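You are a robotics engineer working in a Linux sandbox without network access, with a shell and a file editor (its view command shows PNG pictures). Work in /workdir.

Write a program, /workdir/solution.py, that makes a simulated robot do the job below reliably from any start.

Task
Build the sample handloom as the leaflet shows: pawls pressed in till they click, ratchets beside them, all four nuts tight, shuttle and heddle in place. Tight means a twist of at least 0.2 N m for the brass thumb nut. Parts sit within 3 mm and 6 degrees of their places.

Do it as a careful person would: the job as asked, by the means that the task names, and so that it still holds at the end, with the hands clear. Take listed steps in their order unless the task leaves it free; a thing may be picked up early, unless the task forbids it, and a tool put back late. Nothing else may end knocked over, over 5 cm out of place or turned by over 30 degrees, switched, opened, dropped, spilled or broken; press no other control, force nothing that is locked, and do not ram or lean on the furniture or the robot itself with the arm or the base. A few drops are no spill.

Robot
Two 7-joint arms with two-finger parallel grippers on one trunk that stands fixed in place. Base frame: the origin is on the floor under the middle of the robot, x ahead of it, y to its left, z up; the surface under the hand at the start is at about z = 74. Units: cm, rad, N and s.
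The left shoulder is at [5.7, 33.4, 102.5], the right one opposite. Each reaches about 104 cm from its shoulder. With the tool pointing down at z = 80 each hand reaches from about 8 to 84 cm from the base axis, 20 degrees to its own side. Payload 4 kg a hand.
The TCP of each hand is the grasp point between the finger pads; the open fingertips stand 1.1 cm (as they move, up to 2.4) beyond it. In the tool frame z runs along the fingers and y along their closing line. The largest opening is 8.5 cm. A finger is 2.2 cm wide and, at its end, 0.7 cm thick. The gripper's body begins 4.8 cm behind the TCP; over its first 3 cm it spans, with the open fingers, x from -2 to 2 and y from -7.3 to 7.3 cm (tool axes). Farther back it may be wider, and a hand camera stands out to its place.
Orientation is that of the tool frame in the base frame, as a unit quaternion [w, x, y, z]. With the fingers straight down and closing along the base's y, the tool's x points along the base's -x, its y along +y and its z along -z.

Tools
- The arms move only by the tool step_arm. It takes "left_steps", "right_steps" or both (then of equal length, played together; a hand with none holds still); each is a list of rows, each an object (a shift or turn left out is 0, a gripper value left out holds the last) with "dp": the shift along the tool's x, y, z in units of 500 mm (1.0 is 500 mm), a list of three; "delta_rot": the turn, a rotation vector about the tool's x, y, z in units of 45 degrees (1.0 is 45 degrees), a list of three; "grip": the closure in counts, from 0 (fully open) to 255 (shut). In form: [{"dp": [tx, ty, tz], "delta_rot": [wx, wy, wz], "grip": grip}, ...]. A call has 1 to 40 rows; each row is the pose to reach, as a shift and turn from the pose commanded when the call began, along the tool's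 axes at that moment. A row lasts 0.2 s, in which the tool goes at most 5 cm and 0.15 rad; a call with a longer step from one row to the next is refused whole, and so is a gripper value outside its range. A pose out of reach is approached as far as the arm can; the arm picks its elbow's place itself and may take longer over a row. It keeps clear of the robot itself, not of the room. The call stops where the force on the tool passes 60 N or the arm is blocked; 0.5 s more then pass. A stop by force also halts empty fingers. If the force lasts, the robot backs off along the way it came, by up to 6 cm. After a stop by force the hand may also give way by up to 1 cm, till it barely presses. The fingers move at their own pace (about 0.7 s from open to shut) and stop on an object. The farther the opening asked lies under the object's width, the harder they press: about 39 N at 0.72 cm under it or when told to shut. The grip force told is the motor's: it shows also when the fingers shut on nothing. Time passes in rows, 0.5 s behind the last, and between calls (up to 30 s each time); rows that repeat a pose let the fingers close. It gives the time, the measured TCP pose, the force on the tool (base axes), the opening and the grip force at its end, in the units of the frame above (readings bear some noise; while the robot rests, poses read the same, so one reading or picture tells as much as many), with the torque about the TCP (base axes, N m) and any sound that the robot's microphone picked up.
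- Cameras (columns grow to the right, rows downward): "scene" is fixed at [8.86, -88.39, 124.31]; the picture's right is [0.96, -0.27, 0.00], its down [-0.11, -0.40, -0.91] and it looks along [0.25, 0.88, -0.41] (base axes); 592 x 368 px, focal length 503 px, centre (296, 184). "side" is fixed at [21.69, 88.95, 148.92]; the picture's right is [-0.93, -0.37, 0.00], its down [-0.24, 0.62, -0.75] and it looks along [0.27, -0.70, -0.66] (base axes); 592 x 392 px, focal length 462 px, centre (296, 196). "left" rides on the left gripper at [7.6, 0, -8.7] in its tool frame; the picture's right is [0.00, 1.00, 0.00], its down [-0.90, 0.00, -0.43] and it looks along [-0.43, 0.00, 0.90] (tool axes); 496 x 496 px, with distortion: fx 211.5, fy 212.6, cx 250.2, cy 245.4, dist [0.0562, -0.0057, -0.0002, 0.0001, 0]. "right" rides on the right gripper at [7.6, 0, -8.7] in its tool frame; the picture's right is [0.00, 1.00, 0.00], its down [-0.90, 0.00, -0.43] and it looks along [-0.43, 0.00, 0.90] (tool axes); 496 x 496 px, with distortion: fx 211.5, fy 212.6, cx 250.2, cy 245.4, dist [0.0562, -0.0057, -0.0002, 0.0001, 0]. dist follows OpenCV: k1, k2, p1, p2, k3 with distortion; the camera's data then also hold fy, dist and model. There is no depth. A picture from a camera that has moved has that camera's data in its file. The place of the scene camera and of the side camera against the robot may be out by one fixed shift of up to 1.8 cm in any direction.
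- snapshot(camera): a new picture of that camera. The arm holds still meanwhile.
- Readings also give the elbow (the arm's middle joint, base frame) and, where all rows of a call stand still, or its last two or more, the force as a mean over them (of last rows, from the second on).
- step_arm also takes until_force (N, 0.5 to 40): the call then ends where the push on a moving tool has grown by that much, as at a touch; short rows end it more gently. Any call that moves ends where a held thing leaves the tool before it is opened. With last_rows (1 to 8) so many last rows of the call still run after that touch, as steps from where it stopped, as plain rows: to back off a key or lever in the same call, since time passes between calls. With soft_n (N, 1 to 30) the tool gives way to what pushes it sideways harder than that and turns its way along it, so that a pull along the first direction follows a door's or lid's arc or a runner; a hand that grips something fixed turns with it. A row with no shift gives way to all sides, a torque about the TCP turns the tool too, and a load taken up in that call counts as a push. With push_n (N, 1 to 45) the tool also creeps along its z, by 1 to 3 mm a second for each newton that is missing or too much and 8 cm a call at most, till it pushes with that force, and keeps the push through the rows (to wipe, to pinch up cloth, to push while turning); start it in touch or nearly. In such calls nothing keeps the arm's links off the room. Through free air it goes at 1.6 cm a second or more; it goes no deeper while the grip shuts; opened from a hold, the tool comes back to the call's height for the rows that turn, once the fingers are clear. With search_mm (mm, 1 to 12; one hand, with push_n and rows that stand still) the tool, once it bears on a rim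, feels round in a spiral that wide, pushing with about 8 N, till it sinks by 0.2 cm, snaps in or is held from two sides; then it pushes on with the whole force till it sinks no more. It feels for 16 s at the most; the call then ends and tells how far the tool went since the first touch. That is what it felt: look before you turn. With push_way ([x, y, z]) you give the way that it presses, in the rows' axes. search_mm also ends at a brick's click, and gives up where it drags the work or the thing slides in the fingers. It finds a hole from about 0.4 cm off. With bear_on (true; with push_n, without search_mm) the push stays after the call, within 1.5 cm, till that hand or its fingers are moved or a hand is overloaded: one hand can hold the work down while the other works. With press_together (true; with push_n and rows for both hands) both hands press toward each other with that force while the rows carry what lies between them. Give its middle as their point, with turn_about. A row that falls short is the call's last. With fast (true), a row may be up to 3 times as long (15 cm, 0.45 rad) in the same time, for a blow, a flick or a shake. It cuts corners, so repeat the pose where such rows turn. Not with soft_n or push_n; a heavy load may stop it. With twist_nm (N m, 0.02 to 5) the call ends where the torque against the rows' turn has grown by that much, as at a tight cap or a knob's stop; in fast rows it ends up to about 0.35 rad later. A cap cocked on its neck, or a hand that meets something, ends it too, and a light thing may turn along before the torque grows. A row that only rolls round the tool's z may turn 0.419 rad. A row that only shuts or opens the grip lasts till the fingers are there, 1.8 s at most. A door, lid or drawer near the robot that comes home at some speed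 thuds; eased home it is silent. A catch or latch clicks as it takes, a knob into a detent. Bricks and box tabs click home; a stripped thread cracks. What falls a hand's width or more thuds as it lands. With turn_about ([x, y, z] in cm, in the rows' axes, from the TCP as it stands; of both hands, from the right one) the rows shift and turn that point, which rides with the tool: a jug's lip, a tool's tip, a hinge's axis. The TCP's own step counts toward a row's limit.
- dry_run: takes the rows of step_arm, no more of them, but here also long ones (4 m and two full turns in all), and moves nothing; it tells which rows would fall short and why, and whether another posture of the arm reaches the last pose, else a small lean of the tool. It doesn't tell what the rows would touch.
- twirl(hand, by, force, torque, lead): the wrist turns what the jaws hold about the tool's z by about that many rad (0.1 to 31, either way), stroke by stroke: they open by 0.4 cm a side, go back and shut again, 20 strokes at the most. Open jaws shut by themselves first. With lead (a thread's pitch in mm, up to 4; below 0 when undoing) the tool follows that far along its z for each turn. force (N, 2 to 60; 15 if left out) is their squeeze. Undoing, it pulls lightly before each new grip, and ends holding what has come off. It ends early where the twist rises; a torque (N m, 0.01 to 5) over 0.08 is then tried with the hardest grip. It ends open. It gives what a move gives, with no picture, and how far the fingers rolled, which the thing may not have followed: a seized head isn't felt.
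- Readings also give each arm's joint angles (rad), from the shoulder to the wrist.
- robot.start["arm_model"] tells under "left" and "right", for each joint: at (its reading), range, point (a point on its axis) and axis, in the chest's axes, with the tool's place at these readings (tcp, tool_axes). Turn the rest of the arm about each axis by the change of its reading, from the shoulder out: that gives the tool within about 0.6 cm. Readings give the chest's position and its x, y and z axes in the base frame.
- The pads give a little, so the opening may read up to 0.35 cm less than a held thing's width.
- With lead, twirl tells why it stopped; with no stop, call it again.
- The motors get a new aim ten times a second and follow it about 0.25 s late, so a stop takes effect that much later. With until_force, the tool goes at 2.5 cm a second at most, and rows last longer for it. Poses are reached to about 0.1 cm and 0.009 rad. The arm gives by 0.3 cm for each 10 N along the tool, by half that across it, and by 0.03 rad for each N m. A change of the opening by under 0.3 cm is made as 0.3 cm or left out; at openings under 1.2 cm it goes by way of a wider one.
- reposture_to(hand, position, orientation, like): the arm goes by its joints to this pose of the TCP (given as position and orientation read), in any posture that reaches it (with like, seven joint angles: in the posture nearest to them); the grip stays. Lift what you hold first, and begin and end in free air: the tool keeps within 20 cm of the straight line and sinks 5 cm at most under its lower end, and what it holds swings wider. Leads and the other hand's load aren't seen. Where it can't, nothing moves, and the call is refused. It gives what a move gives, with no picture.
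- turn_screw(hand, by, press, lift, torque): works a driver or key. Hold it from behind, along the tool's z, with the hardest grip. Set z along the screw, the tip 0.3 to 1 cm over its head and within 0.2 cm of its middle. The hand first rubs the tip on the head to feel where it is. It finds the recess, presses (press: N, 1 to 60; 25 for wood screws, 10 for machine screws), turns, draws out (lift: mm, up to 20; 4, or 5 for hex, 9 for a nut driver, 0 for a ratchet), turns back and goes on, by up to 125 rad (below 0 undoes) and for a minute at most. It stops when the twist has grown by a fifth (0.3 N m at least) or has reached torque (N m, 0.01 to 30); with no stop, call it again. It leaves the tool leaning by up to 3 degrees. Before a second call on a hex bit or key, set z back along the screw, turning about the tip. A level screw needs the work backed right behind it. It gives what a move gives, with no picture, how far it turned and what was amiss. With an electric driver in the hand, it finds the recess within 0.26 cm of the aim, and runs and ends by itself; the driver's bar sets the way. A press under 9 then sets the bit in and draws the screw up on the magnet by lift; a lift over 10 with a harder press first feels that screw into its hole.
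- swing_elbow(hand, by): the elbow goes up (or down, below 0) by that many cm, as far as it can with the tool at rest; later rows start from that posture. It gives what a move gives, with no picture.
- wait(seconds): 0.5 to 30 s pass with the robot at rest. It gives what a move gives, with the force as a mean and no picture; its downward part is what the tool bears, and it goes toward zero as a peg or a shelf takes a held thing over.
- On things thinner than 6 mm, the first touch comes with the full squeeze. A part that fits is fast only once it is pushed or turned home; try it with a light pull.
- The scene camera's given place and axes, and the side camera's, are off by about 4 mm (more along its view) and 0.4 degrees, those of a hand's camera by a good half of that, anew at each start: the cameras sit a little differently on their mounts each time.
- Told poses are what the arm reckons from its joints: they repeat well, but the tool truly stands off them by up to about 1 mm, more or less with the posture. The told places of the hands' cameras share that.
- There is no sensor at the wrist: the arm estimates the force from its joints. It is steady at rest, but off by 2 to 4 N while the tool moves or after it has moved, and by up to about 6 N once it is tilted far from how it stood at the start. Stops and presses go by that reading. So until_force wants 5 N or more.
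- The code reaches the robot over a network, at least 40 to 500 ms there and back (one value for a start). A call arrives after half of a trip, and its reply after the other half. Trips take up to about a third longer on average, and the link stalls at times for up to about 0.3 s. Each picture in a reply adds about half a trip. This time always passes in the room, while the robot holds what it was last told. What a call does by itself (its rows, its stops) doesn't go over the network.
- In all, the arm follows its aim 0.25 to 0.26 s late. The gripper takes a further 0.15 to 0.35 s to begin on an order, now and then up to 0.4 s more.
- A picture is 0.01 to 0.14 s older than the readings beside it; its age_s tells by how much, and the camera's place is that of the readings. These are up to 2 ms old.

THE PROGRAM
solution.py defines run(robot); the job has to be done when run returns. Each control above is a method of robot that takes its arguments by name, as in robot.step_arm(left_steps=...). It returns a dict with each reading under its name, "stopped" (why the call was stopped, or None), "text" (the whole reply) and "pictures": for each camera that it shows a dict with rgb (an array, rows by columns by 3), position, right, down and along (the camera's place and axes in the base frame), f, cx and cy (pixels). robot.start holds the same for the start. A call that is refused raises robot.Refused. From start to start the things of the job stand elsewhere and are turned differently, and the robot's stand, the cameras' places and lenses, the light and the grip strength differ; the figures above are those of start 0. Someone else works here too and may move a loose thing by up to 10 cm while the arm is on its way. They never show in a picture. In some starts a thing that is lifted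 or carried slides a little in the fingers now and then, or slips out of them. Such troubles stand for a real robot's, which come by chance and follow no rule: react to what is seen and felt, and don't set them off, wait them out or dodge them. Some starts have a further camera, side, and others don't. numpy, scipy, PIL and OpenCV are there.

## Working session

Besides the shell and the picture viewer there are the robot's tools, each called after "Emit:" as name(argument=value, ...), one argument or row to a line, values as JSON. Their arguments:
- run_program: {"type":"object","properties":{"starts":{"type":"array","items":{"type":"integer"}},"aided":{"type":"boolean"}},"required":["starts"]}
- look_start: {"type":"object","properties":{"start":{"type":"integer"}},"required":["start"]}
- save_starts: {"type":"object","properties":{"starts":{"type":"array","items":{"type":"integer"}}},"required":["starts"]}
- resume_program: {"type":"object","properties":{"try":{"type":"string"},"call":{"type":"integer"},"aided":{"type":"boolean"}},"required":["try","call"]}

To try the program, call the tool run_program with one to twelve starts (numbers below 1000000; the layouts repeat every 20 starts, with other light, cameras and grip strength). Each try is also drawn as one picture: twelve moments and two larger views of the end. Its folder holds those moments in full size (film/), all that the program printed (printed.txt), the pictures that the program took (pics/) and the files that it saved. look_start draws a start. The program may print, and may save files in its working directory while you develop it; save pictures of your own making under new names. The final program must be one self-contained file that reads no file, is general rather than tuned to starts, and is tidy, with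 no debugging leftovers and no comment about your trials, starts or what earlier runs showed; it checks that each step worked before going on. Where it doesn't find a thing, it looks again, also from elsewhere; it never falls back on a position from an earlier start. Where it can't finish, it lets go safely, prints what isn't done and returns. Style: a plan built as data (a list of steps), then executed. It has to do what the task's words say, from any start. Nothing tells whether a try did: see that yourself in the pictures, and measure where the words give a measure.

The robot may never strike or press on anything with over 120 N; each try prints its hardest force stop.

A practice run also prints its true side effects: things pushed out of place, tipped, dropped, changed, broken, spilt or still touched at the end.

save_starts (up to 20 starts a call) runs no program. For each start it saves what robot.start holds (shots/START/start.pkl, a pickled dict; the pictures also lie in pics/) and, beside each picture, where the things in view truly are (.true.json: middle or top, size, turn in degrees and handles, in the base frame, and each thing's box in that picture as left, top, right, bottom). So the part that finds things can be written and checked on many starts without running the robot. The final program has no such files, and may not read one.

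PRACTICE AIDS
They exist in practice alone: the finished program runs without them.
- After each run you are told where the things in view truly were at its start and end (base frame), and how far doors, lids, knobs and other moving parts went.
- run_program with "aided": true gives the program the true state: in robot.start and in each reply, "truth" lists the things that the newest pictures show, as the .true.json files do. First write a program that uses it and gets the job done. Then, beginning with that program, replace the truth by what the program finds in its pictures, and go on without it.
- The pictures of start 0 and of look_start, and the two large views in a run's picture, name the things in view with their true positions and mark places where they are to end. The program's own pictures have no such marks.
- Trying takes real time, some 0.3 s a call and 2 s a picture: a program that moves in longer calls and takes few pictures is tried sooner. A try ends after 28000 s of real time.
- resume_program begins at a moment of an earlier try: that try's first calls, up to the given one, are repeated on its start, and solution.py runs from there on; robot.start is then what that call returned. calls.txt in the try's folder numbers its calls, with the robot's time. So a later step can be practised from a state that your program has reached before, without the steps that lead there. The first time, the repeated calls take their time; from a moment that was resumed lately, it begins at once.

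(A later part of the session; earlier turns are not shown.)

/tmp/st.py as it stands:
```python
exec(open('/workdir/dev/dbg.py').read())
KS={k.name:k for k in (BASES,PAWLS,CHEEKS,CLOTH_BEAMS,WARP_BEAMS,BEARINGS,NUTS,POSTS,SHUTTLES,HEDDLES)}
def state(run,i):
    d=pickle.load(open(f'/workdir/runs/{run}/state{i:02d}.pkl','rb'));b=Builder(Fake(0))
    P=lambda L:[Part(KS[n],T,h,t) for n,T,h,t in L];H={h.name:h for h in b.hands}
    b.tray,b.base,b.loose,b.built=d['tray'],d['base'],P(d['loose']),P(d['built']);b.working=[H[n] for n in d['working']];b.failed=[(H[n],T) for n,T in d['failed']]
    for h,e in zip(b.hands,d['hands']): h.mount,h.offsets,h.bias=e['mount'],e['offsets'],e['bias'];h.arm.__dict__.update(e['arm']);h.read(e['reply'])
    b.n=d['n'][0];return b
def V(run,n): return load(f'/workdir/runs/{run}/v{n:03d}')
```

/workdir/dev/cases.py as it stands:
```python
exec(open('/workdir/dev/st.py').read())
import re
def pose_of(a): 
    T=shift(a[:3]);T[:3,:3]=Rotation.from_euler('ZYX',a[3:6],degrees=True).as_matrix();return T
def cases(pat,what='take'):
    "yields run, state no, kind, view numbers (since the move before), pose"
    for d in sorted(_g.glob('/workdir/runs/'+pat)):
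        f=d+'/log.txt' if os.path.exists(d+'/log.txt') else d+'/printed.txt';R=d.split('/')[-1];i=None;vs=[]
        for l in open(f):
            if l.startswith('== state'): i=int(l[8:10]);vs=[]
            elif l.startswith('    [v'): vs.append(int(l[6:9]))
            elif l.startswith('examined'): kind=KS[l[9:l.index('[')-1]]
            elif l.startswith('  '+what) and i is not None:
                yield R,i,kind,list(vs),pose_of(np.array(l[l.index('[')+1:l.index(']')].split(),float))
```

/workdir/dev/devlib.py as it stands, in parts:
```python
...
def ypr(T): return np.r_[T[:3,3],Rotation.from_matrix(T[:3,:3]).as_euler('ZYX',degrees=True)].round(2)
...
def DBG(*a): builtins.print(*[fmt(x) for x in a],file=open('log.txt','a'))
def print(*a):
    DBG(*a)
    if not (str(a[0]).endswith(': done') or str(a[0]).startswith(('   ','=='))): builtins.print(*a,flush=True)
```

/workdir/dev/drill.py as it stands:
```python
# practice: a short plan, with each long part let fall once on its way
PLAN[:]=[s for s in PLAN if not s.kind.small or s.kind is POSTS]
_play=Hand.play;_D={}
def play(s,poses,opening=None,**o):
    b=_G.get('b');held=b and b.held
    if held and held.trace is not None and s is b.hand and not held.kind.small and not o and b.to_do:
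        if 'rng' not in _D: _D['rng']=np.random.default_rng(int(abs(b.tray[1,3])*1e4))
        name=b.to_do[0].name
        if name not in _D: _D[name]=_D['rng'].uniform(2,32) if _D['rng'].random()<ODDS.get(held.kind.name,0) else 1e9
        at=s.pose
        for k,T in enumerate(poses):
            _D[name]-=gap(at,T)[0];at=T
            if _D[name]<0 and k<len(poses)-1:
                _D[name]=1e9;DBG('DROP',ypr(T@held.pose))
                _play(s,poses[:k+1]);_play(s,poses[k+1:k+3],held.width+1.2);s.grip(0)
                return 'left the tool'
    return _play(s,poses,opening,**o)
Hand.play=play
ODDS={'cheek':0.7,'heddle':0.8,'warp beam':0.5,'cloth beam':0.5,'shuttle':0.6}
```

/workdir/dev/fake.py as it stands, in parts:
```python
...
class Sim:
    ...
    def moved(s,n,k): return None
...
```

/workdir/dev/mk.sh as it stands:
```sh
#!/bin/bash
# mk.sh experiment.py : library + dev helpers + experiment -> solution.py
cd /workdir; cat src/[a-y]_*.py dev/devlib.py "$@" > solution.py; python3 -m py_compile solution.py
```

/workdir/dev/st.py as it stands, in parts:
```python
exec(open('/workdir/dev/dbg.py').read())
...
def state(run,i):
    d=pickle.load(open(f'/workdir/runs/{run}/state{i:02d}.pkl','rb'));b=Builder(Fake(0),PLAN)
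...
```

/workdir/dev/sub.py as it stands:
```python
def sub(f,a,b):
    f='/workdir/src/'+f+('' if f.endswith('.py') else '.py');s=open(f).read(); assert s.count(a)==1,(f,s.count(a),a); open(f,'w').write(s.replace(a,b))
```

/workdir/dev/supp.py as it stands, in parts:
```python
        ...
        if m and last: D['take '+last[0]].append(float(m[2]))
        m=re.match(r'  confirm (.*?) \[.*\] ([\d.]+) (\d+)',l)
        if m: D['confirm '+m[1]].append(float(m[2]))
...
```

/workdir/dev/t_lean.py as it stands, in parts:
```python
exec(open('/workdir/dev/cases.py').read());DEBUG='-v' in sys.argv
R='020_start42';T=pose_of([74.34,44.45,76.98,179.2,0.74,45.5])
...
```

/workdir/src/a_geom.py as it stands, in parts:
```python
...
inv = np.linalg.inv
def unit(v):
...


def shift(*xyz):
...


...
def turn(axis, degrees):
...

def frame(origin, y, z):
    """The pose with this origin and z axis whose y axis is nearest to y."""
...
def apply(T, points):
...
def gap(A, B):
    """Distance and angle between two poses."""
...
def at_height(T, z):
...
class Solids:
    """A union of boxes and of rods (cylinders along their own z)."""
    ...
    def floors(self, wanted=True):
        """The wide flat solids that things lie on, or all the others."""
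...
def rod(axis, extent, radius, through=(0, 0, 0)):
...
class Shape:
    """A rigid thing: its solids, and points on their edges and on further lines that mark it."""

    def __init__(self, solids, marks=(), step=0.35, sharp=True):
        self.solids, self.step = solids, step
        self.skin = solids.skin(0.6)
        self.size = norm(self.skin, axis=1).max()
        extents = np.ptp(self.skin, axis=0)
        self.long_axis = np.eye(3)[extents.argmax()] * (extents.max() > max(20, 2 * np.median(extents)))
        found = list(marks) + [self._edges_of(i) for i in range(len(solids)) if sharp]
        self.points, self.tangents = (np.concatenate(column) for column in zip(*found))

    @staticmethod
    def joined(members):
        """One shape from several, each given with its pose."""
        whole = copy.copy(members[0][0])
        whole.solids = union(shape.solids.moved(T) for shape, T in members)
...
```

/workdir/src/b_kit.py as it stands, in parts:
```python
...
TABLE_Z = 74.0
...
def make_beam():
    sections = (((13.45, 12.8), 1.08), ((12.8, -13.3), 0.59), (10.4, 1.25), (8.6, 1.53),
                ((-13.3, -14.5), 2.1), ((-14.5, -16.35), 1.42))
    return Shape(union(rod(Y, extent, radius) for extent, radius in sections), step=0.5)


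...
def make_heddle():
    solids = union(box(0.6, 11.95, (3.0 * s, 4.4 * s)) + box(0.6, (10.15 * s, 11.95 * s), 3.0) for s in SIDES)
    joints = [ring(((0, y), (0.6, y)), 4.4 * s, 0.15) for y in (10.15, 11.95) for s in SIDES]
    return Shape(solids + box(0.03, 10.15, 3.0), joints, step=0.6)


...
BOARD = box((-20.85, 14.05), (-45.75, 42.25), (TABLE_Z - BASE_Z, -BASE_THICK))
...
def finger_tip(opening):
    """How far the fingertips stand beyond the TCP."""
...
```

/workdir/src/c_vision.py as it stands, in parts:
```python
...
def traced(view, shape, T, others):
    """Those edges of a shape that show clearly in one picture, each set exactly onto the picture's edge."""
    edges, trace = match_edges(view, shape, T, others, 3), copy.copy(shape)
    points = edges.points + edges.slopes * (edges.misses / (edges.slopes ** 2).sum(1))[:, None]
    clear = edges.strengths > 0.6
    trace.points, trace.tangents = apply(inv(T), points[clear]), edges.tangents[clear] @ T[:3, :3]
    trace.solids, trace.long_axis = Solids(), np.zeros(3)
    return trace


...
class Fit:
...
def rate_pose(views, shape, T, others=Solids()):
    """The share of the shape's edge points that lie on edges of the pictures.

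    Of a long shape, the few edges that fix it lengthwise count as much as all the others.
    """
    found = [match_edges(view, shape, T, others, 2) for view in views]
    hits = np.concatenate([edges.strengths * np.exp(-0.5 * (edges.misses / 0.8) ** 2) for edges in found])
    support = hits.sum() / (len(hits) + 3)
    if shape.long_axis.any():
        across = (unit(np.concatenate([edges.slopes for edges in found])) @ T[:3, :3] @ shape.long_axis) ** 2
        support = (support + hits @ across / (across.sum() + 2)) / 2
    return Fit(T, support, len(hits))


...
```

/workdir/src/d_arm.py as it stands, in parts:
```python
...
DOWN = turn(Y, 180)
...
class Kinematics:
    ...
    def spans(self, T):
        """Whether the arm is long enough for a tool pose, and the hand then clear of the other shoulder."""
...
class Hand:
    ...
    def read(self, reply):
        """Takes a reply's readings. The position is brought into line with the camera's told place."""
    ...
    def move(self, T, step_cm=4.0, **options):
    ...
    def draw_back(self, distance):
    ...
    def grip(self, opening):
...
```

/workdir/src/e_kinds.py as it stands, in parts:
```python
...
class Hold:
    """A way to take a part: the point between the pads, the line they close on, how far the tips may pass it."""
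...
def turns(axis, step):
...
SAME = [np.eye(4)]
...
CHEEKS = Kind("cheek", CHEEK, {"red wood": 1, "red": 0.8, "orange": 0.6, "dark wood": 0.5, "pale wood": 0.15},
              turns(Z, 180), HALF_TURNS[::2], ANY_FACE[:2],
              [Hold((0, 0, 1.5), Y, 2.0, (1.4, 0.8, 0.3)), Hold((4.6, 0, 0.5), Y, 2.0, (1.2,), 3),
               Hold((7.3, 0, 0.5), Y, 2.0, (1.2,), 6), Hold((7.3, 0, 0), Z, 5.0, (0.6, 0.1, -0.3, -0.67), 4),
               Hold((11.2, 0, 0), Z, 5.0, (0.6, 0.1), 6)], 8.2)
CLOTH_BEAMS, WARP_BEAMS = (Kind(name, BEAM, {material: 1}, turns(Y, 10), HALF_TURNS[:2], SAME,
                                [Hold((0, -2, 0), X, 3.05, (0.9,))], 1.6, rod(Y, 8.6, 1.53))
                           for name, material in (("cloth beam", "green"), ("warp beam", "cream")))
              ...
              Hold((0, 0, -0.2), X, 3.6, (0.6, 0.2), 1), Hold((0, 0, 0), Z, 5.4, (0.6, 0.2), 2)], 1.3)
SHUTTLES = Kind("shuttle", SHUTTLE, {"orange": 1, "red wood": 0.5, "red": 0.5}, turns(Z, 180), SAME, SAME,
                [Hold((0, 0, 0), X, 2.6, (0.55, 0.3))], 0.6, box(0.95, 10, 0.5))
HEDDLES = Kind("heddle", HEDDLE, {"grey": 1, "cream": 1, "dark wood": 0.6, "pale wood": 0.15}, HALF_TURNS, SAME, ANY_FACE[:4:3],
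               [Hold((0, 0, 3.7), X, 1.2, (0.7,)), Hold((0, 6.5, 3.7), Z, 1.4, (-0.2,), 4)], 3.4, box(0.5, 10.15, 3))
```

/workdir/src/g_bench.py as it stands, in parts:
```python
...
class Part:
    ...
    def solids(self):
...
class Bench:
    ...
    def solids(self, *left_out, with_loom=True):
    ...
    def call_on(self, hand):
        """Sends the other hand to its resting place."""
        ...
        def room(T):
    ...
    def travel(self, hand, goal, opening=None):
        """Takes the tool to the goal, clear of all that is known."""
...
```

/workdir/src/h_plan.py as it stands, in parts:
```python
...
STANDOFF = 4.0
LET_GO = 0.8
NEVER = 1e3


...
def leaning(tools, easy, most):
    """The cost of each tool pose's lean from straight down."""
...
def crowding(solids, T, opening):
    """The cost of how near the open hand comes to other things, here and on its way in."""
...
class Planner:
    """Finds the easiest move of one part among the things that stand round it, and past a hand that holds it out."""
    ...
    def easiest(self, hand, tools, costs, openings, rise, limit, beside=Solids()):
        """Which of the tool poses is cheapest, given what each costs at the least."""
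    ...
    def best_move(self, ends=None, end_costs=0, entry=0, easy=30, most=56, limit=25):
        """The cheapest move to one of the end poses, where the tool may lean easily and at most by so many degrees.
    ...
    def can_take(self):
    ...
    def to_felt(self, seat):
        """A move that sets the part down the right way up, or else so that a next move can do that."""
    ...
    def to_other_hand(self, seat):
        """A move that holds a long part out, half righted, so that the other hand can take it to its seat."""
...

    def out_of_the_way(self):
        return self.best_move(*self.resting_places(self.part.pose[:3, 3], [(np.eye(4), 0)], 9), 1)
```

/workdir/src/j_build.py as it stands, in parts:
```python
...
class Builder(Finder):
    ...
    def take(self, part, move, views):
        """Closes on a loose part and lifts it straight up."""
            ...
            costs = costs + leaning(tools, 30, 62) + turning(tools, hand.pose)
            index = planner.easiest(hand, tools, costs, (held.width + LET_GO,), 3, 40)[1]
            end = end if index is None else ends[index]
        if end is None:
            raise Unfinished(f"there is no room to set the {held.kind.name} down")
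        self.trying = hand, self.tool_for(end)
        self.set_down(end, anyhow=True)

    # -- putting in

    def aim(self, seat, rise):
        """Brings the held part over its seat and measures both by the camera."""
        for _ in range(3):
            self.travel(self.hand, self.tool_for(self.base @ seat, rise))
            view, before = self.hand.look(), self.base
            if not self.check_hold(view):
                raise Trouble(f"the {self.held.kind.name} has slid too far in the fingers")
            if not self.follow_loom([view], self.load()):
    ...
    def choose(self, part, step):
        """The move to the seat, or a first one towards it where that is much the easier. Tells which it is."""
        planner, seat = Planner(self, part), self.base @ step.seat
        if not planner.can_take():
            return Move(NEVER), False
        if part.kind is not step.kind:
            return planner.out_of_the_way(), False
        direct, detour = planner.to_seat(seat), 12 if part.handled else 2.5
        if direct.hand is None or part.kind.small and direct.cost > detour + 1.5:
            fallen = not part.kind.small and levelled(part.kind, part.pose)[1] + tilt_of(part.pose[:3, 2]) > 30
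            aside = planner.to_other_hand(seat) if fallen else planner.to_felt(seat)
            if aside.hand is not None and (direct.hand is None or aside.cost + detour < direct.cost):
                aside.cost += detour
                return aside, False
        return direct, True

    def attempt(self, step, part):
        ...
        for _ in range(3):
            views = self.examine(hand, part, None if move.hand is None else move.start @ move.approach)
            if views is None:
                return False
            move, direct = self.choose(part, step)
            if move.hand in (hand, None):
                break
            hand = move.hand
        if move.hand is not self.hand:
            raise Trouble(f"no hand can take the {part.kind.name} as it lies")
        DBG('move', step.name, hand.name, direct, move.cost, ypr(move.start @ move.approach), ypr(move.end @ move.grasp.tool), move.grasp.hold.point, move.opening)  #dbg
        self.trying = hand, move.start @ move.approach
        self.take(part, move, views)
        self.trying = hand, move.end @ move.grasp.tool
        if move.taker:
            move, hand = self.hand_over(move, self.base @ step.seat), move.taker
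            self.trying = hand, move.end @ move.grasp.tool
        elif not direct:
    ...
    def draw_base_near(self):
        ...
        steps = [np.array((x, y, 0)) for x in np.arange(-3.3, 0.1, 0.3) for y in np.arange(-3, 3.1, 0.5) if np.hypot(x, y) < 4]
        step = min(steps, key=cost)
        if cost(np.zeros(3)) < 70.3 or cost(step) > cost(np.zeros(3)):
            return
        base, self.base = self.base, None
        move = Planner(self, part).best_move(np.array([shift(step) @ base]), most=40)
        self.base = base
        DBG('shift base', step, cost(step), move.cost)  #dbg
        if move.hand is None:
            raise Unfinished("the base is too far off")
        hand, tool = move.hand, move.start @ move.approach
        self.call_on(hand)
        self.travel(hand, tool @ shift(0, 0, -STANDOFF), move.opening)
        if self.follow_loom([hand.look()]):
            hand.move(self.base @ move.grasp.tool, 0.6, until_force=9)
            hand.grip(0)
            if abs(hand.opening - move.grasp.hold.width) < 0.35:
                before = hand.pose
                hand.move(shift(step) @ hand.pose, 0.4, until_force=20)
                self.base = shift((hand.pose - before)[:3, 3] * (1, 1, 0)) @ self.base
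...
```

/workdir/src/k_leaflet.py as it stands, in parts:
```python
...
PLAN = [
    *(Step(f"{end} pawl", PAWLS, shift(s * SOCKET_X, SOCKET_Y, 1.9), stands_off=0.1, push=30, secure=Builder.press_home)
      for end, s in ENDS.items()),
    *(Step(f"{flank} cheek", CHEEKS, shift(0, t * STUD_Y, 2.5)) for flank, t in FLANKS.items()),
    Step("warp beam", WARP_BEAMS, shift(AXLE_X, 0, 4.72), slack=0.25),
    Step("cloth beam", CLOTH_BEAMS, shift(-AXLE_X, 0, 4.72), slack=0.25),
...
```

View /workdir/v/h.png

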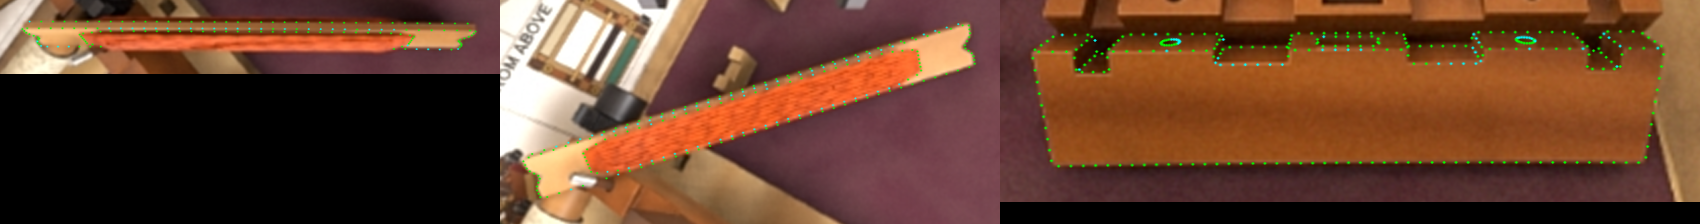

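```bash
cd /workdir; sed -i 's/confirm (\.\*?) /confirm ([a-z ]*?) /' dev/supp.py; cat > /tmp/e.py <<'E'
exec(open('/workdir/dev/sub.py').read())
sub('a_geom','''    """A rigid thing: its solids, and points on their edges and on further lines that mark it."""

    def __init__(self, solids, marks=(), step=0.35, sharp=True):
        self.solids, self.step = solids, step
''','''    """A rigid thing: its solids, and points on their edges and on further lines that mark it.

    Faint is the share of those points that hardly show in a picture.
    """

    def __init__(self, solids, marks=(), step=0.35, sharp=True, faint=0.0):
        self.solids, self.step, self.faint = solids, step, faint
''')
sub('b_kit',"for extent, radius in sections), step=0.5)","for extent, radius in sections), step=0.5, faint=0.11)")
sub('b_kit',"joints, step=0.6)","joints, step=0.6, faint=0.16)")
sub('c_vision',"trace.solids, trace.long_axis = Solids(), np.zeros(3)","trace.solids, trace.long_axis, trace.faint = Solids(), np.zeros(3), 0")
sub('c_vision',"return Fit(T, support, len(hits))","return Fit(T, support / (1 - shape.faint), len(hits))")
sub('e_kinds','''               Hold((7.3, 0, 0.5), Y, 2.0, (1.2,), 6), Hold((7.3, 0, 0), Z, 5.0, (0.6, 0.1, -0.3, -0.67), 4),
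               Hold((11.2, 0, 0), Z, 5.0, (0.6, 0.1), 6)], 8.2)''','''               Hold((7.3, 0, 0.5), Y, 2.0, (1.2,), 6), Hold((11, 0, 0.5), Y, 2.0, (1.2,), 8),
               Hold((7.3, 0, 0), Z, 5.0, (0.6, 0.1, -0.2), 4), Hold((11.2, 0, 0), Z, 5.0, (0.6, 0.1, -0.2), 6)], 8.2)''')
sub('e_kinds','''[Hold((0, -2, 0), X, 3.05, (0.9,))], 1.6, rod(Y, 8.6, 1.53))''','''[Hold((0, y, 0), X, 3.05, (0.9, 0.5), abs(y + 2)) for y in (-2, -7, 4)], 1.6, rod(Y, 8.6, 1.53))''')
sub('e_kinds','''turns(Z, 180), SAME, SAME,
                [Hold((0, 0, 0), X, 2.6, (0.55, 0.3))], 0.6''','''HALF_TURNS, SAME, SAME,
                [Hold((0, y, 0), X, 2.6, (0.55, 0.3), y) for y in (0, 4, 7.5, 11.5)], 0.6''')
sub('e_kinds','''Hold((0, 6.5, 3.7), Z, 1.4, (-0.2,), 4)], 3.4''','''Hold((0, 7, 3.7), X, 1.2, (0.7,), 6), Hold((0, 6.5, 3.7), Z, 1.4, (-0.2,), 4)],
               3.4''')
sub('h_plan','''    def out_of_the_way(self):
''','''    def fingers_behind(self, step):
        """The cost, hand and tool pose of shut fingers that stand behind the part and can push it by a step."""
        way, skin = unit(step), apply(self.part.pose, self.part.kind.shape.skin)
        rear = skin[skin @ way < (skin @ way).min() + 0.8]
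        tip = (rear if self.part.kind.shape.long_axis.any() else skin).mean(0)
        tip += way * ((rear @ way).min() - tip @ way - PUSH_GAP) - Z * min(0.6, self.solids.floors().distance(tip)[0] - 0.3)
        tools = np.array([frame(tip, np.cross(Z, way), Z) @ turn(Y, pitch) @ turn(X, roll) @ around @ DOWN @ shift(0, 0, -finger_tip(0))
                          for pitch, roll, around in itertools.product((0, -20, 20), (0, -20, 20), turns(Z, 90))])
        tools[:, 2, 3] += 0.5 * np.sqrt(1 - np.minimum(tools[:, 2, 2] ** 2, 1))
        costs = leaning(tools, 30, 62) + [max(crowding(self.solids, shift(share * step) @ T, 0) for share in (0.5, 1.2)) for T in tools]
        options = []
        for hand in self.hands:
            reached = np.array([hand.arm.spans(shift(1.2 * step) @ T) for T in tools])
            cost, index, _ = self.easiest(hand, tools, costs + NEVER * ~reached, (0,), STANDOFF, 25, self.part.solids())
            options += [] if index is None else [(cost, hand, tools[index])]
        return min(options, key=lambda option: option[0], default=(NEVER, None, None))

    def to_open_ground(self):
        """The hand, tool pose and step of a push that slides a hemmed-in part to where it is easier to take."""
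        kind, pose, things = self.part.kind, self.part.pose, self.solids.floors(False)
        skin, axis = apply(pose, kind.shape.skin), unit(pose[:3, :3] @ kind.shape.long_axis * (1, 1, 0))
        ways, options = [T[:3, 0] for T in turns(Z, 30)] if kind.small else [axis, -axis], []
        for way, distance in itertools.product(ways, (3, 5, 7.5)):
            step = distance * way
            jammed = min(things.room(skin), 0) - min(things.room(skin + share * step, enough=0) for share in (0.3, 0.6, 1))
            beyond = BOARD.moved(self.bench.tray).distance(at_height(shift(step) @ pose, TABLE_Z)[:3, 3])[0]
            if jammed < 0.9 and beyond < 3:
                then = Planner(self.bench, Part(kind, shift(step) @ pose), self.part).best_move()
                options.append((then.cost + 15 * max(0, jammed - 0.15) + 0.2 * abs(distance - 5), step))
        best = NEVER, None, None, None
        for least, step in sorted(options, key=lambda option: option[0]):
            if least < best[0]:
                cost, hand, tool = self.fingers_behind(step)
                best = min(best, (least + cost, hand, tool, step), key=lambda option: option[0])
        return best[1:]

    def out_of_the_way(self):
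''')
sub('h_plan','LET_GO = 0.8\n','LET_GO = 0.8\nPUSH_GAP = 1.7\n')
sub('j_build','''    # -- putting in
''','''    def shove(self, part):
        """Slides a part that no hand can take to a more open place, with the shut fingers."""
        hand, tool, step = Planner(self, part).to_open_ground()
        if hand is None:
            return
        DBG('  shove', hand.name, ypr(tool), step)  #dbg
        self.call_on(hand)
        self.trying = hand, tool
        self.travel(hand, tool @ shift(0, 0, -STANDOFF), 0)
        hand.move(tool, 0.4, until_force=9)
        if gap(hand.pose, tool)[0] < 0.35:
            hand.move(shift(step + 0.7 * unit(step)) @ tool, 0.4, until_force=15)
            hand.move(shift(-0.7 * unit(step)) @ hand.pose)
            part.pose = shift((hand.pose - tool)[:3, 3] * (1, 1, 0)) @ part.pose
            DBG('  shoved', (hand.pose - tool)[:3, 3])  #dbg
        hand.draw_back(STANDOFF)
        hand.grip(3)

    # -- putting in
''')
sub('j_build','''        if move.hand is not self.hand:
            raise''','''        if move.hand is None:
            self.shove(part)
        if move.hand is not self.hand:
            raise''')
E
python3 /tmp/e.py; cat > /tmp/c.py <<'E'
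import warnings;warnings.simplefilter('ignore')
exec(open('/workdir/dev/cases.py').read())
rng=np.random.default_rng(0)
def test(b,p,i):
    seat=b.base@PLAN[i].seat;t=time.process_time();o=[]
    for k in range(3):
        m,d=b.choose(p,PLAN[i])
        if m.hand: o.append('%s %.0f %s'%('direct' if d else 'over' if m.taker else 'felt',m.cost,m.grasp.hold.point));break
        hand,tool,step=Planner(b,p).to_open_ground()
        if hand is None: o.append('STUCK');break
        o.append('push %s %s'%(step[:2].round(0),ypr(tool)[3:].round()));p.pose=shift(step)@p.pose
    return ' '.join(o)+' %.0fs'%(time.process_time()-t)
for R,st,i,K,P in (('023_start100',1,3,CHEEKS,[[48.06,33.01,76.96,-1.48,0.2,-55.55]]),('023_start103',1,3,CHEEKS,[[49.64,18.2,75.77,178.53,0.01,90]]),
   ('023_start118',0,2,CHEEKS,[[59.28,17.17,77.13,0.57,-0.03,-45.91],[59.46,20.47,77.32,-179.37,-0.05,3.84]]),('023_start109',6,16,SHUTTLES,[[51.04,-11.97,79.79,-60.59,-43.21,23.94]])):
  for j in range(len(P)):
    b=state(R,st);ps=[p for p in b.loose if p.kind is K]
    for p,a in zip(ps,P): p.pose=pose_of(np.array(a))
    print(R,test(b,ps[j],i),flush=True)
for R in ('021_start64','021_start69','021_start75'):
  for i,K in ((2,CHEEKS),(3,CHEEKS),(17,HEDDLES)):
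    for rep in range(5):
        b=state(R,i)
        p=min((p for p in b.loose if p.kind is K),key=lambda p:p.pose[1,3]);sol=b.solids(p).floors(False)
        for _ in range(3000):
            T=shift(p.pose[0,3]+rng.normal(0,2),p.pose[1,3]+rng.normal(0,5),74.8+(1 if p.kind is CHEEKS else 0.6))@turn(Z,rng.normal(0,10)+90*(p.kind is HEDDLES)+180*rng.integers(2))@p.kind.rests[1]
            if sol.room(apply(T,p.kind.shape.skin))>0.05: p.pose=T;break
        else: continue
        if Planner(b,p).can_take(): continue
        print(R,K.name,ypr(inv(b.tray)@T)[[0,1,3]].round(1),test(b,p,[s.kind for s in PLAN].index(K)+(i==3)),flush=True)
E
OMP_NUM_THREADS=1 python3 /tmp/c.py
```

```text
023_start100 over 18 (11.2, 0, 0) 2s
023_start103 push [-7.  0.] [ 179.    0. -160.] over 11 (7.3, 0, 0) 2s
023_start118 push [-7. -0.] [ 91.   0. 180.] over 15 (7.3, 0, 0) 3s
023_start118 STUCK 1s
023_start109 over 27 (0, 11.5, 0) 2s
021_start64 cheek [-0.7 17.7  7.6] push [-7. -1.] [ 98.   0. 180.] over 12 (7.3, 0, 0) 2s
021_start64 cheek [-1.6 23.6  2.1] push [-7. -0.] [-178.    0.  160.] over 12 (7.3, 0, 0) 2s
021_start64 heddle [ 0.8 22.  91.7] push [-5. -0.] [  2.   0. 180.] over 12 (0, 6.5, 3.7) 1s
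021_start69 cheek [   1.2   17.6 -175.8] push [3. 0.] [ 94.   0. 180.] over 15 (7.3, 0, 0) 3s
021_start69 cheek [ 1.  22.4  0.5] push [-7. -0.] [  90.    0. -180.] over 12 (7.3, 0, 0) 2s
021_start69 heddle [ -0.5  21.7 -87.9] push [-5. -0.] [  92.    0. -180.] over 13 (0, 6.5, 3.7) 1s
021_start75 cheek [   0.9   19.2 -179.9] push [-7. -0.] [ -90.    0. -160.] over 16 (11.2, 0, 0) 3s
021_start75 cheek [ -2.2  18.6 179.4] push [-7.  0.] [ 89.   0. 180.] over 14 (7.3, 0, 0) 3s
021_start75 cheek [-0.2 18.4 -0.1] push [-3.  0.] [ 180.    0. -180.] over 24 (11.2, 0, 0) 3s
021_start75 cheek [   0.9   19.  -179.9] push [-7.  0.] [ -90.    0. -160.] over 16 (11.2, 0, 0) 3s
021_start75 cheek [   1.3   18.8 -178.2] push [-7. -0.] [ -88.    0. -160.] over 15 (11.2, 0, 0) 3s
021_start75 cheek [   0.5   22.6 -177.8] push [5. 0.] [ 92.   0. 180.] over 17 (11.2, 0, 0) 3s
021_start75 cheek [   3.7   21.2 -168.7] push [5. 1.] [-79.   0. 160.] over 17 (11.2, 0, 0) 3s
021_start75 heddle [-1.  21.4 88.4] push [ 3. -0.] [ 88.   0. 180.] over 14 (0, 6.5, 3.7) 1s
```

```bash
cd /workdir; cat > /tmp/e.py <<'E'
exec(open('/workdir/dev/sub.py').read())
sub('j_build','''            aside = planner.to_other_hand(seat) if fallen else planner.to_felt(seat)
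            if aside''','''            aside = planner.to_other_hand(seat) if fallen else planner.to_felt(seat)
            if aside.hand is None and not part.kind.small:
                aside = planner.to_felt(seat) if fallen else planner.to_other_hand(seat)
            if aside''')
E
python3 /tmp/e.py; export OMP_NUM_THREADS=1; python3 -W ignore dev/t_sim.py 7; python3 -W ignore dev/t_sim.py -flat 4 2>&1 | grep -v Warn; dev/mk.sh dev/log.py dev/drill.py
```

```text
7 [44.5  2.3] t1524 cpu29 {'rep': 2, 'pic': 169, 'short': 0} bp:L0.1 fp:L0.1 lc:L0.2 rc:L1.9 wb:L0.6 cb:R0.6 blbb:L1.3 flbb:L2.3 brbb:L3.1 frbb:L5.9 bln:R0.0 fln:R0.5 brn:R1.2 frn:R2.8 lhb:L0.1 rhb:L0.9 s:R0.6 h:L0.6 []
4 [44.5 -2.7] t529 cpu15 {'rep': 1, 'pic': 99, 'short': 0} <flat [43. 14. -2.]> lc:L1.9 <flat [45. 17. 16.]> rc:L*23.2 wb:R0.6 cb:R0.6 lhb:L0.3 rhb:L0.6 s:R0.6 <flat [  40.   18. -102.]> h:R*21.1 []
```

Emit:
run_program(
  starts=[100,103,118,121,125,128,132,137],
  aided=true,
)

```text
start 100: the program ran to its end; ended at 706 s after 388 calls; force stops 0; side effects: none; picture: runs/024_start100/film.png
truly, at the start (base frame, cm): loom cheek middle [44.5, 25.0, 77.3], turned -90.0 degrees; heddle block middle [29.3, 27.7, 77.5], turned -28.0 degrees; loom cheek middle [48.0, 30.3, 77.3], turned 88.0 degrees; heddle block middle [64.8, 47.9, 75.0], turned 69.0 degrees; warp beam middle [41.2, -13.9, 77.2], turned -90.0 degrees; cloth beam middle [41.2, -21.6, 77.2], turned -90.0 degrees; bearing block middle [28.3, 39.8, 75.5], turned 81.0 degrees; bearing block middle [28.5, 46.1, 75.5], turned -89.0 degrees; bearing block middle [45.5, 41.0, 75.5], turned -90.0 degrees; bearing block middle [25.9, 34.3, 75.5], turned 76.0 degrees; rigid heddle middle [44.5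, 35.5, 79.2], turned 0.0 degrees; orange stick shuttle middle [44.5, -28.5, 76.2], turned 0.0 degrees; ratchet pawl middle [27.5, 0.5, 78.0], turned -90.0 degrees; ratchet pawl middle [27.5, -5.5, 78.0], turned -90.0 degrees; brass thumb nut middle [32.3, -34.1, 75.6], turned 168.0 degrees; brass thumb nut middle [40.9, -37.4, 75.6], turned -172.0 degrees
truly, at the end (base frame, cm): loom cheek middle [44.3, 18.9, 78.9], turned -90.0 degrees; heddle block middle [44.3, 18.9, 82.9], turned 90.0 degrees; loom cheek middle [44.3, -4.1, 78.9], turned 90.0 degrees; heddle block middle [44.3, -4.1, 82.9], turned -90.0 degrees; warp beam middle [54.3, 5.9, 81.1], turned -180.0 degrees; cloth beam middle [34.3, 5.9, 81.1], turned 180.0 degrees; bearing block middle [28.3, 39.8, 75.5], turned 81.0 degrees; bearing block middle [28.5, 46.1, 75.5], turned -89.0 degrees; bearing block middle [45.5, 41.0, 75.5], turned -90.0 degrees; bearing block middle [25.9, 34.3, 75.5], turned 76.0 degrees; rigid heddle middle [44.4, 7.5, 86.6], turned 90.0 degrees; orange stick shuttle middle [40.6, 7.5, 81.1], turned -90.0 degrees; ratchet pawl middle [27.5, 0.5, 78.0], turned -90.0 degrees; ratchet pawl middle [27.5, -5.5, 78.0], turned -90.0 degrees; brass thumb nut middle [32.3, -34.1, 75.6], turned 168.0 degrees; brass thumb nut middle [40.9, -37.4, 75.6], turned -172.0 degrees
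warp beam: a warp beam slipped out of the left hand
shuttle: a shuttle slipped out of the right hand

start 103: the program ran to its end; ended at 1863 s after 955 calls; force stops 0; side effects: none; picture: runs/024_start103/film.png
truly, at the start (base frame, cm): loom cheek middle [49.5, 20.0, 77.3], turned -90.0 degrees; heddle block middle [57.7, 38.8, 77.6], turned -126.0 degrees; loom cheek middle [49.5, 25.2, 77.3], turned -90.0 degrees; heddle block middle [65.6, 43.4, 76.7], turned -19.0 degrees; warp beam middle [46.1, -18.9, 77.2], turned -90.0 degrees; cloth beam middle [46.1, -26.6, 77.2], turned -90.0 degrees; bearing block middle [32.5, 40.9, 75.5], turned -83.0 degrees; bearing block middle [40.7, 41.8, 75.5], turned 123.0 degrees; bearing block middle [36.1, 34.5, 75.5], turned -114.0 degrees; bearing block middle [49.2, 41.1, 75.5], turned 9.0 degrees; rigid heddle middle [49.5, 30.5, 79.2], turned 0.0 degrees; orange stick shuttle middle [49.5, -33.5, 76.2], turned 0.0 degrees; ratchet pawl middle [32.5, -4.5, 78.0], turned -90.0 degrees; ratchet pawl middle [32.5, -10.5, 78.0], turned -90.0 degrees; brass thumb nut middle [37.0, -44.6, 74.9], turned -71.0 degrees; brass thumb nut middle [49.2, -44.9, 75.3], turned 4.0 degrees
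truly, at the end (base frame, cm): loom cheek middle [49.6, 13.9, 78.9], turned -91.0 degrees; heddle block middle [49.4, -9.1, 82.9], turned -91.0 degrees; loom cheek middle [49.4, -9.1, 78.9], turned -91.0 degrees; heddle block middle [49.6, 14.0, 82.9], turned 89.0 degrees; warp beam middle [59.4, 0.7, 81.1], turned 179.0 degrees; cloth beam middle [39.5, 0.9, 81.1], turned 179.0 degrees; bearing block middle [32.5, 40.9, 75.5], turned -83.0 degrees; bearing block middle [40.7, 41.8, 75.5], turned 123.0 degrees; bearing block middle [36.1, 34.5, 75.5], turned -114.0 degrees; bearing block middle [49.3, 41.1, 75.5], turned 9.0 degrees; rigid heddle middle [49.5, 2.5, 86.6], turned -91.0 degrees; orange stick shuttle middle [45.9, 2.6, 81.4], turned -91.0 degrees; ratchet pawl middle [32.5, -4.5, 78.0], turned -90.0 degrees; ratchet pawl middle [32.5, -10.5, 78.0], turned -90.0 degrees; brass thumb nut middle [37.0, -44.6, 74.9], turned -71.0 degrees; brass thumb nut middle [49.2, -44.9, 75.3], turned 4.0 degrees
warp beam: a warp beam slipped out of the left hand
warp beam: a warp beam is not to be found
A warp beam is no longer where it was.
A warp beam is no longer where it was.
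A warp beam is no longer where it was.
A warp beam is no longer where it was.
A warp beam is no longer where it was.
A warp beam is no longer where it was.
warp beam: the warp beam is not in its place
heddle: a heddle slipped out of the left hand

start 118: the program ran to its end; ended at 1943 s after 1000 calls; force stops 0; side effects: heddle reed on the floor; picture: runs/024_start118/film.png
truly, at the start (base frame, cm): loom cheek middle [59.5, 15.0, 77.3], turned -90.0 degrees; heddle block middle [69.5, 31.0, 77.7], turned 90.0 degrees; loom cheek middle [59.5, 20.2, 77.3], turned -90.0 degrees; heddle block middle [79.7, 35.0, 75.0], turned 116.0 degrees; warp beam middle [56.1, -23.9, 77.2], turned -90.0 degrees; cloth beam middle [56.2, -31.6, 77.2], turned -90.0 degrees; bearing block middle [48.5, 30.9, 75.5], turned 110.0 degrees; bearing block middle [39.9, 18.1, 75.5], turned -68.0 degrees; bearing block middle [60.5, 31.0, 75.5], turned -90.0 degrees; bearing block middle [40.7, 24.5, 75.5], turned 130.0 degrees; rigid heddle middle [59.5, 25.5, 79.2], turned 0.0 degrees; orange stick shuttle middle [59.5, -38.5, 76.2], turned 0.0 degrees; ratchet pawl middle [42.5, -9.5, 78.0], turned -90.0 degrees; ratchet pawl middle [42.5, -15.5, 78.0], turned -90.0 degrees; brass thumb nut middle [46.5, -43.2, 75.6], turned 122.0 degrees; brass thumb nut middle [51.8, -43.2, 75.6], turned 178.0 degrees
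truly, at the end (base frame, cm): loom cheek middle [59.5, 9.0, 78.9], turned -90.0 degrees; heddle block middle [59.5, 9.0, 82.9], turned 91.0 degrees; loom cheek middle [59.6, -14.0, 78.9], turned 90.0 degrees; heddle block middle [59.7, -13.9, 82.9], turned -90.0 degrees; warp beam middle [69.6, -4.1, 81.1], turned -180.0 degrees; cloth beam middle [49.6, -4.2, 81.1], turned -180.0 degrees; bearing block middle [48.5, 30.9, 75.5], turned 110.0 degrees; bearing block middle [37.3, 16.9, 75.2], turned -61.0 degrees; bearing block middle [60.5, 31.0, 75.5], turned -90.0 degrees; bearing block middle [39.9, 24.7, 75.5], turned 125.0 degrees; rigid heddle middle [21.6, 22.2, 3.5], turned 62.0 degrees; orange stick shuttle middle [55.8, -2.5, 81.1], turned -90.0 degrees; ratchet pawl middle [42.5, -9.5, 78.0], turned -90.0 degrees; ratchet pawl middle [42.5, -15.5, 78.0], turned -90.0 degrees; brass thumb nut middle [46.5, -43.2, 75.6], turned 122.0 degrees; brass thumb nut middle [51.8, -43.2, 75.6], turned 178.0 degrees
left cheek: a cheek slipped out of the left hand
A cheek is no longer where it was.
right cheek: no hand can take the cheek as it lies
right cheek: a cheek slipped out of the left hand
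cloth beam: a cloth beam slipped out of the right hand
shuttle: a shuttle slipped out of the right hand
heddle: a heddle slipped out of the left hand
A heddle is no longer where it was.
heddle: a heddle slipped out of the right hand
A heddle is no longer where it was.
heddle: a heddle is not to be found
heddle: a heddle is not to be found
heddle: a heddle is not to be found
Stopped: the heddle could not be put in. Not done: heddle.

start 121: the program ran to its end; ended at 991 s after 548 calls; force stops 0; side effects: none; picture: runs/024_start121/film.png
truly, at the start (base frame, cm): loom cheek middle [43.8, 16.2, 77.3], turned -88.0 degrees; heddle block middle [54.7, 33.7, 77.7], turned -143.0 degrees; loom cheek middle [44.5, 20.2, 77.3], turned -90.0 degrees; heddle block middle [61.1, 30.8, 76.7], turned -169.0 degrees; warp beam middle [41.1, -23.9, 77.2], turned -90.0 degrees; cloth beam middle [41.1, -31.6, 77.2], turned -90.0 degrees; bearing block middle [27.3, 20.8, 75.5], turned 104.0 degrees; bearing block middle [32.3, 36.6, 75.5], turned -19.0 degrees; bearing block middle [45.4, 29.9, 75.5], turned 80.0 degrees; bearing block middle [26.1, 30.2, 75.5], turned -128.0 degrees; rigid heddle middle [44.5, 25.5, 79.2], turned 0.0 degrees; orange stick shuttle middle [44.5, -38.5, 76.2], turned 0.0 degrees; ratchet pawl middle [27.5, -9.5, 78.0], turned -90.0 degrees; ratchet pawl middle [27.5, -15.5, 78.0], turned -90.0 degrees; brass thumb nut middle [32.5, -49.3, 75.1], turned -15.0 degrees; brass thumb nut middle [39.0, -48.3, 75.6], turned -118.0 degrees
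truly, at the end (base frame, cm): loom cheek middle [44.6, 8.8, 78.9], turned -90.0 degrees; heddle block middle [44.5, -14.2, 82.9], turned -90.0 degrees; loom cheek middle [44.5, -14.2, 78.9], turned -90.0 degrees; heddle block middle [44.6, 8.9, 82.9], turned 90.0 degrees; warp beam middle [54.5, -4.3, 81.1], turned 180.0 degrees; cloth beam middle [34.6, -4.1, 81.1], turned 180.0 degrees; bearing block middle [27.4, 20.8, 75.5], turned 104.0 degrees; bearing block middle [32.3, 36.6, 75.5], turned -19.0 degrees; bearing block middle [45.4, 29.9, 75.5], turned 80.0 degrees; bearing block middle [26.2, 30.2, 75.5], turned -128.0 degrees; rigid heddle middle [44.6, -2.7, 86.6], turned 90.0 degrees; orange stick shuttle middle [40.9, -2.7, 81.1], turned -90.0 degrees; ratchet pawl middle [27.5, -9.5, 78.0], turned -90.0 degrees; ratchet pawl middle [27.5, -15.5, 78.0], turned -90.0 degrees; brass thumb nut middle [32.6, -49.3, 75.1], turned -17.0 degrees; brass thumb nut middle [39.0, -48.3, 75.6], turned -118.0 degrees
left cheek: a cheek slipped out of the left hand
right cheek: a cheek slipped out of the right hand
right cheek: no hand can take the cheek as it lies
right cheek: a cheek slipped out of the right hand
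cloth beam: the cloth beam is not in its place
shuttle: a shuttle slipped out of the right hand

start 125: the program ran to its end; ended at 1304 s after 743 calls; force stops 0; side effects: none; picture: runs/024_start125/film.png
truly, at the start (base frame, cm): loom cheek middle [64.5, 20.0, 77.3], turned -90.0 degrees; heddle block middle [84.4, 40.5, 75.0], turned 63.0 degrees; loom cheek middle [64.5, 25.2, 77.3], turned -90.0 degrees; heddle block middle [81.6, 32.3, 76.7], turned 26.0 degrees; warp beam middle [61.2, -18.9, 77.2], turned -90.0 degrees; cloth beam middle [61.2, -26.6, 77.2], turned -90.0 degrees; bearing block middle [56.0, 36.0, 75.5], turned 90.0 degrees; bearing block middle [57.7, 43.2, 75.5], turned 132.0 degrees; bearing block middle [48.4, 37.1, 75.5], turned -99.0 degrees; bearing block middle [65.5, 41.5, 75.5], turned -90.0 degrees; rigid heddle middle [64.5, 30.5, 79.2], turned 0.0 degrees; orange stick shuttle middle [64.5, -33.5, 76.2], turned 0.0 degrees; ratchet pawl middle [47.5, -4.5, 78.0], turned -90.0 degrees; ratchet pawl middle [47.5, -10.5, 78.0], turned -90.0 degrees; brass thumb nut middle [51.4, -44.4, 75.1], turned -161.0 degrees; brass thumb nut middle [57.0, -38.2, 75.6], turned 58.0 degrees
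truly, at the end (base frame, cm): loom cheek middle [64.2, -9.1, 78.9], turned -90.0 degrees; heddle block middle [64.3, -9.0, 82.9], turned -90.0 degrees; loom cheek middle [64.2, 13.9, 78.9], turned -90.0 degrees; heddle block middle [64.2, 13.9, 82.9], turned 90.0 degrees; warp beam middle [74.2, 0.8, 81.1], turned -180.0 degrees; cloth beam middle [54.2, 0.7, 81.1], turned -180.0 degrees; bearing block middle [56.0, 36.0, 75.5], turned 90.0 degrees; bearing block middle [57.7, 43.2, 75.5], turned 132.0 degrees; bearing block middle [48.4, 37.1, 75.5], turned -99.0 degrees; bearing block middle [65.5, 41.5, 75.5], turned -90.0 degrees; rigid heddle middle [64.5, 30.5, 79.2], turned 0.0 degrees; orange stick shuttle middle [64.5, -15.5, 80.1], turned -50.0 degrees; ratchet pawl middle [47.5, -4.5, 78.0], turned -90.0 degrees; ratchet pawl middle [47.5, -10.5, 78.0], turned -90.0 degrees; brass thumb nut middle [51.4, -44.4, 75.1], turned -161.0 degrees; brass thumb nut middle [57.0, -38.2, 75.6], turned 58.0 degrees
left cheek: a cheek slipped out of the left hand
left cheek: a cheek slipped out of the left hand
right cheek: a cheek slipped out of the left hand
right cheek: a cheek slipped out of the left hand
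warp beam: the warp beam is not in its place
shuttle: a shuttle slipped out of the right hand
shuttle: a shuttle is not to be found
shuttle: a shuttle is not to be found
shuttle: a shuttle is not to be found
Stopped: the shuttle could not be put in. Not done: shuttle, heddle.

start 128: the program ran to its end; ended at 819 s after 419 calls; force stops 0; side effects: none; picture: runs/024_start128/film.png
truly, at the start (base frame, cm): loom cheek middle [64.5, 15.0, 77.3], turned -90.0 degrees; heddle block middle [74.5, 31.0, 77.7], turned 90.0 degrees; loom cheek middle [69.8, 20.5, 77.3], turned 92.0 degrees; heddle block middle [83.2, 27.9, 76.7], turned 37.0 degrees; warp beam middle [61.2, -23.9, 77.2], turned -90.0 degrees; cloth beam middle [61.2, -31.6, 77.2], turned -90.0 degrees; bearing block middle [52.9, 30.5, 75.5], turned -76.0 degrees; bearing block middle [53.5, 37.7, 75.5], turned -95.0 degrees; bearing block middle [63.4, 32.2, 75.5], turned 104.0 degrees; bearing block middle [65.5, 36.5, 75.5], turned -90.0 degrees; rigid heddle middle [64.5, 25.5, 79.2], turned 0.0 degrees; orange stick shuttle middle [64.5, -38.5, 76.2], turned 0.0 degrees; ratchet pawl middle [47.5, -9.5, 78.0], turned -90.0 degrees; ratchet pawl middle [47.5, -15.5, 78.0], turned -90.0 degrees; brass thumb nut middle [54.5, -43.5, 75.6], turned 163.0 degrees; brass thumb nut middle [59.8, -47.7, 75.6], turned 165.0 degrees
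truly, at the end (base frame, cm): loom cheek middle [63.2, 9.3, 78.9], turned -90.0 degrees; heddle block middle [63.3, 9.3, 82.9], turned 90.0 degrees; loom cheek middle [63.2, -13.8, 78.9], turned 90.0 degrees; heddle block middle [63.2, -13.8, 82.9], turned -91.0 degrees; warp beam middle [73.2, -3.9, 81.1], turned 180.0 degrees; cloth beam middle [53.2, -3.7, 81.1], turned -180.0 degrees; bearing block middle [53.0, 30.5, 75.5], turned -76.0 degrees; bearing block middle [53.5, 37.7, 75.5], turned -95.0 degrees; bearing block middle [63.4, 32.2, 75.5], turned 104.0 degrees; bearing block middle [65.5, 36.5, 75.5], turned -90.0 degrees; rigid heddle middle [63.2, -2.2, 86.6], turned -90.0 degrees; orange stick shuttle middle [59.4, -2.2, 81.1], turned 90.0 degrees; ratchet pawl middle [47.5, -9.5, 78.0], turned -90.0 degrees; ratchet pawl middle [47.5, -15.5, 78.0], turned -90.0 degrees; brass thumb nut middle [54.5, -43.5, 75.6], turned 163.0 degrees; brass thumb nut middle [59.8, -47.7, 75.6], turned 165.0 degrees
right cheek: a cheek slipped out of the left hand
warp beam: a warp beam slipped out of the right hand
heddle: a heddle slipped out of the left hand

start 132: the program ran to its end; ended at 1063 s after 589 calls; force stops 0; side effects: none; picture: runs/024_start132/film.png
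truly, at the start (base frame, cm): loom cheek middle [59.5, 20.0, 77.3], turned -90.0 degrees; heddle block middle [69.5, 36.0, 77.7], turned 90.0 degrees; loom cheek middle [59.5, 25.2, 77.3], turned -90.0 degrees; heddle block middle [78.7, 44.0, 75.0], turned -97.0 degrees; warp beam middle [56.2, -18.9, 77.2], turned -90.0 degrees; cloth beam middle [56.2, -26.6, 77.2], turned -90.0 degrees; bearing block middle [42.7, 31.2, 75.5], turned -66.0 degrees; bearing block middle [46.1, 44.8, 75.4], turned -26.0 degrees; bearing block middle [43.1, 37.9, 75.5], turned -110.0 degrees; bearing block middle [41.4, 25.8, 75.5], turned -88.0 degrees; rigid heddle middle [59.5, 30.5, 79.2], turned 0.0 degrees; orange stick shuttle middle [59.5, -33.5, 76.2], turned 0.0 degrees; ratchet pawl middle [42.5, -4.5, 78.0], turned -90.0 degrees; ratchet pawl middle [42.5, -10.5, 78.0], turned -90.0 degrees; brass thumb nut middle [48.6, -41.2, 75.6], turned -145.0 degrees; brass thumb nut middle [58.7, -41.7, 75.6], turned -157.0 degrees
truly, at the end (base frame, cm): loom cheek middle [59.5, 13.9, 78.9], turned -90.0 degrees; heddle block middle [59.5, 14.0, 82.9], turned 90.0 degrees; loom cheek middle [59.5, -9.1, 78.9], turned -90.0 degrees; heddle block middle [59.5, -9.1, 82.9], turned -90.0 degrees; warp beam middle [69.5, 0.9, 81.1], turned -180.0 degrees; cloth beam middle [49.5, 0.9, 81.1], turned -180.0 degrees; bearing block middle [42.7, 31.2, 75.5], turned -66.0 degrees; bearing block middle [46.1, 44.8, 75.4], turned -26.0 degrees; bearing block middle [43.1, 37.9, 75.5], turned -110.0 degrees; bearing block middle [41.4, 25.9, 75.5], turned -88.0 degrees; rigid heddle middle [59.5, 2.5, 86.6], turned -90.0 degrees; orange stick shuttle middle [55.7, 2.4, 81.1],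 turned 90.0 degrees; ratchet pawl middle [42.5, -4.5, 78.0], turned -90.0 degrees; ratchet pawl middle [42.5, -10.5, 78.0], turned -90.0 degrees; brass thumb nut middle [48.6, -41.2, 75.6], turned -145.0 degrees; brass thumb nut middle [58.7, -41.7, 75.6], turned -157.0 degrees
left cheek: a cheek slipped out of the left hand
left cheek: a cheek slipped out of the left hand
left cheek: a cheek slipped out of the left hand
right cheek: a cheek slipped out of the left hand
cloth beam: a cloth beam slipped out of the right hand
heddle: a heddle slipped out of the left hand

start 137: the program ran to its end; ended at 1602 s after 808 calls; force stops 0; side effects: none; picture: runs/024_start137/film.png
truly, at the start (base frame, cm): loom cheek middle [59.5, 20.0, 77.3], turned -90.0 degrees; heddle block middle [69.5, 36.0, 77.7], turned 90.0 degrees; loom cheek middle [59.5, 25.2, 77.3], turned -90.0 degrees; heddle block middle [76.0, 35.7, 76.7], turned -77.0 degrees; warp beam middle [56.2, -18.9, 77.2], turned -90.0 degrees; cloth beam middle [56.2, -26.6, 77.2], turned -90.0 degrees; bearing block middle [58.8, 35.7, 75.5], turned 109.0 degrees; bearing block middle [49.5, 44.5, 75.5], turned 88.0 degrees; bearing block middle [44.0, 40.3, 75.5], turned 5.0 degrees; bearing block middle [58.5, 41.1, 75.5], turned -66.0 degrees; rigid heddle middle [59.5, 30.5, 79.2], turned 0.0 degrees; orange stick shuttle middle [59.5, -33.5, 76.2], turned 0.0 degrees; ratchet pawl middle [42.5, -4.5, 78.0], turned -90.0 degrees; ratchet pawl middle [42.5, -10.5, 78.0], turned -90.0 degrees; brass thumb nut middle [52.3, -44.3, 75.2], turned -4.0 degrees; brass thumb nut middle [59.8, -45.5, 75.3], turned 8.0 degrees
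truly, at the end (base frame, cm): loom cheek middle [59.4, -9.4, 78.9], turned 90.0 degrees; heddle block middle [59.5, -9.4, 82.9], turned -90.0 degrees; loom cheek middle [59.5, 13.6, 78.9], turned 90.0 degrees; heddle block middle [59.6, 13.7, 82.9], turned 90.0 degrees; warp beam middle [69.5, 0.5, 81.1], turned 180.0 degrees; cloth beam middle [49.5, 0.6, 81.1], turned 180.0 degrees; bearing block middle [58.8, 35.8, 75.5], turned 109.0 degrees; bearing block middle [49.5, 44.5, 75.5], turned 88.0 degrees; bearing block middle [44.0, 40.3, 75.5], turned 5.0 degrees; bearing block middle [58.6, 41.1, 75.5], turned -66.0 degrees; rigid heddle middle [59.5, 2.1, 86.6], turned 90.0 degrees; orange stick shuttle middle [55.8, 2.2, 81.1], turned 90.0 degrees; ratchet pawl middle [42.5, -4.5, 78.0], turned -90.0 degrees; ratchet pawl middle [42.5, -10.5, 78.0], turned -90.0 degrees; brass thumb nut middle [52.4, -44.3, 75.1], turned -4.0 degrees; brass thumb nut middle [59.8, -45.5, 75.3], turned 8.0 degrees
right cheek: a cheek slipped out of the left hand
right cheek: the loom is not to be found
left cheek: it has come out of its place
A cheek is no longer where it was.
left cheek: the right hand cannot reach that far
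left cheek: the right hand cannot reach that far
left cheek: a cheek slipped out of the left hand
warp beam: a warp beam slipped out of the right hand
warp beam: the warp beam is not in its place
cloth beam: a cloth beam slipped out of the right hand
right heddle block: a heddle block slipped out of the left hand
heddle: a heddle slipped out of the left hand
```

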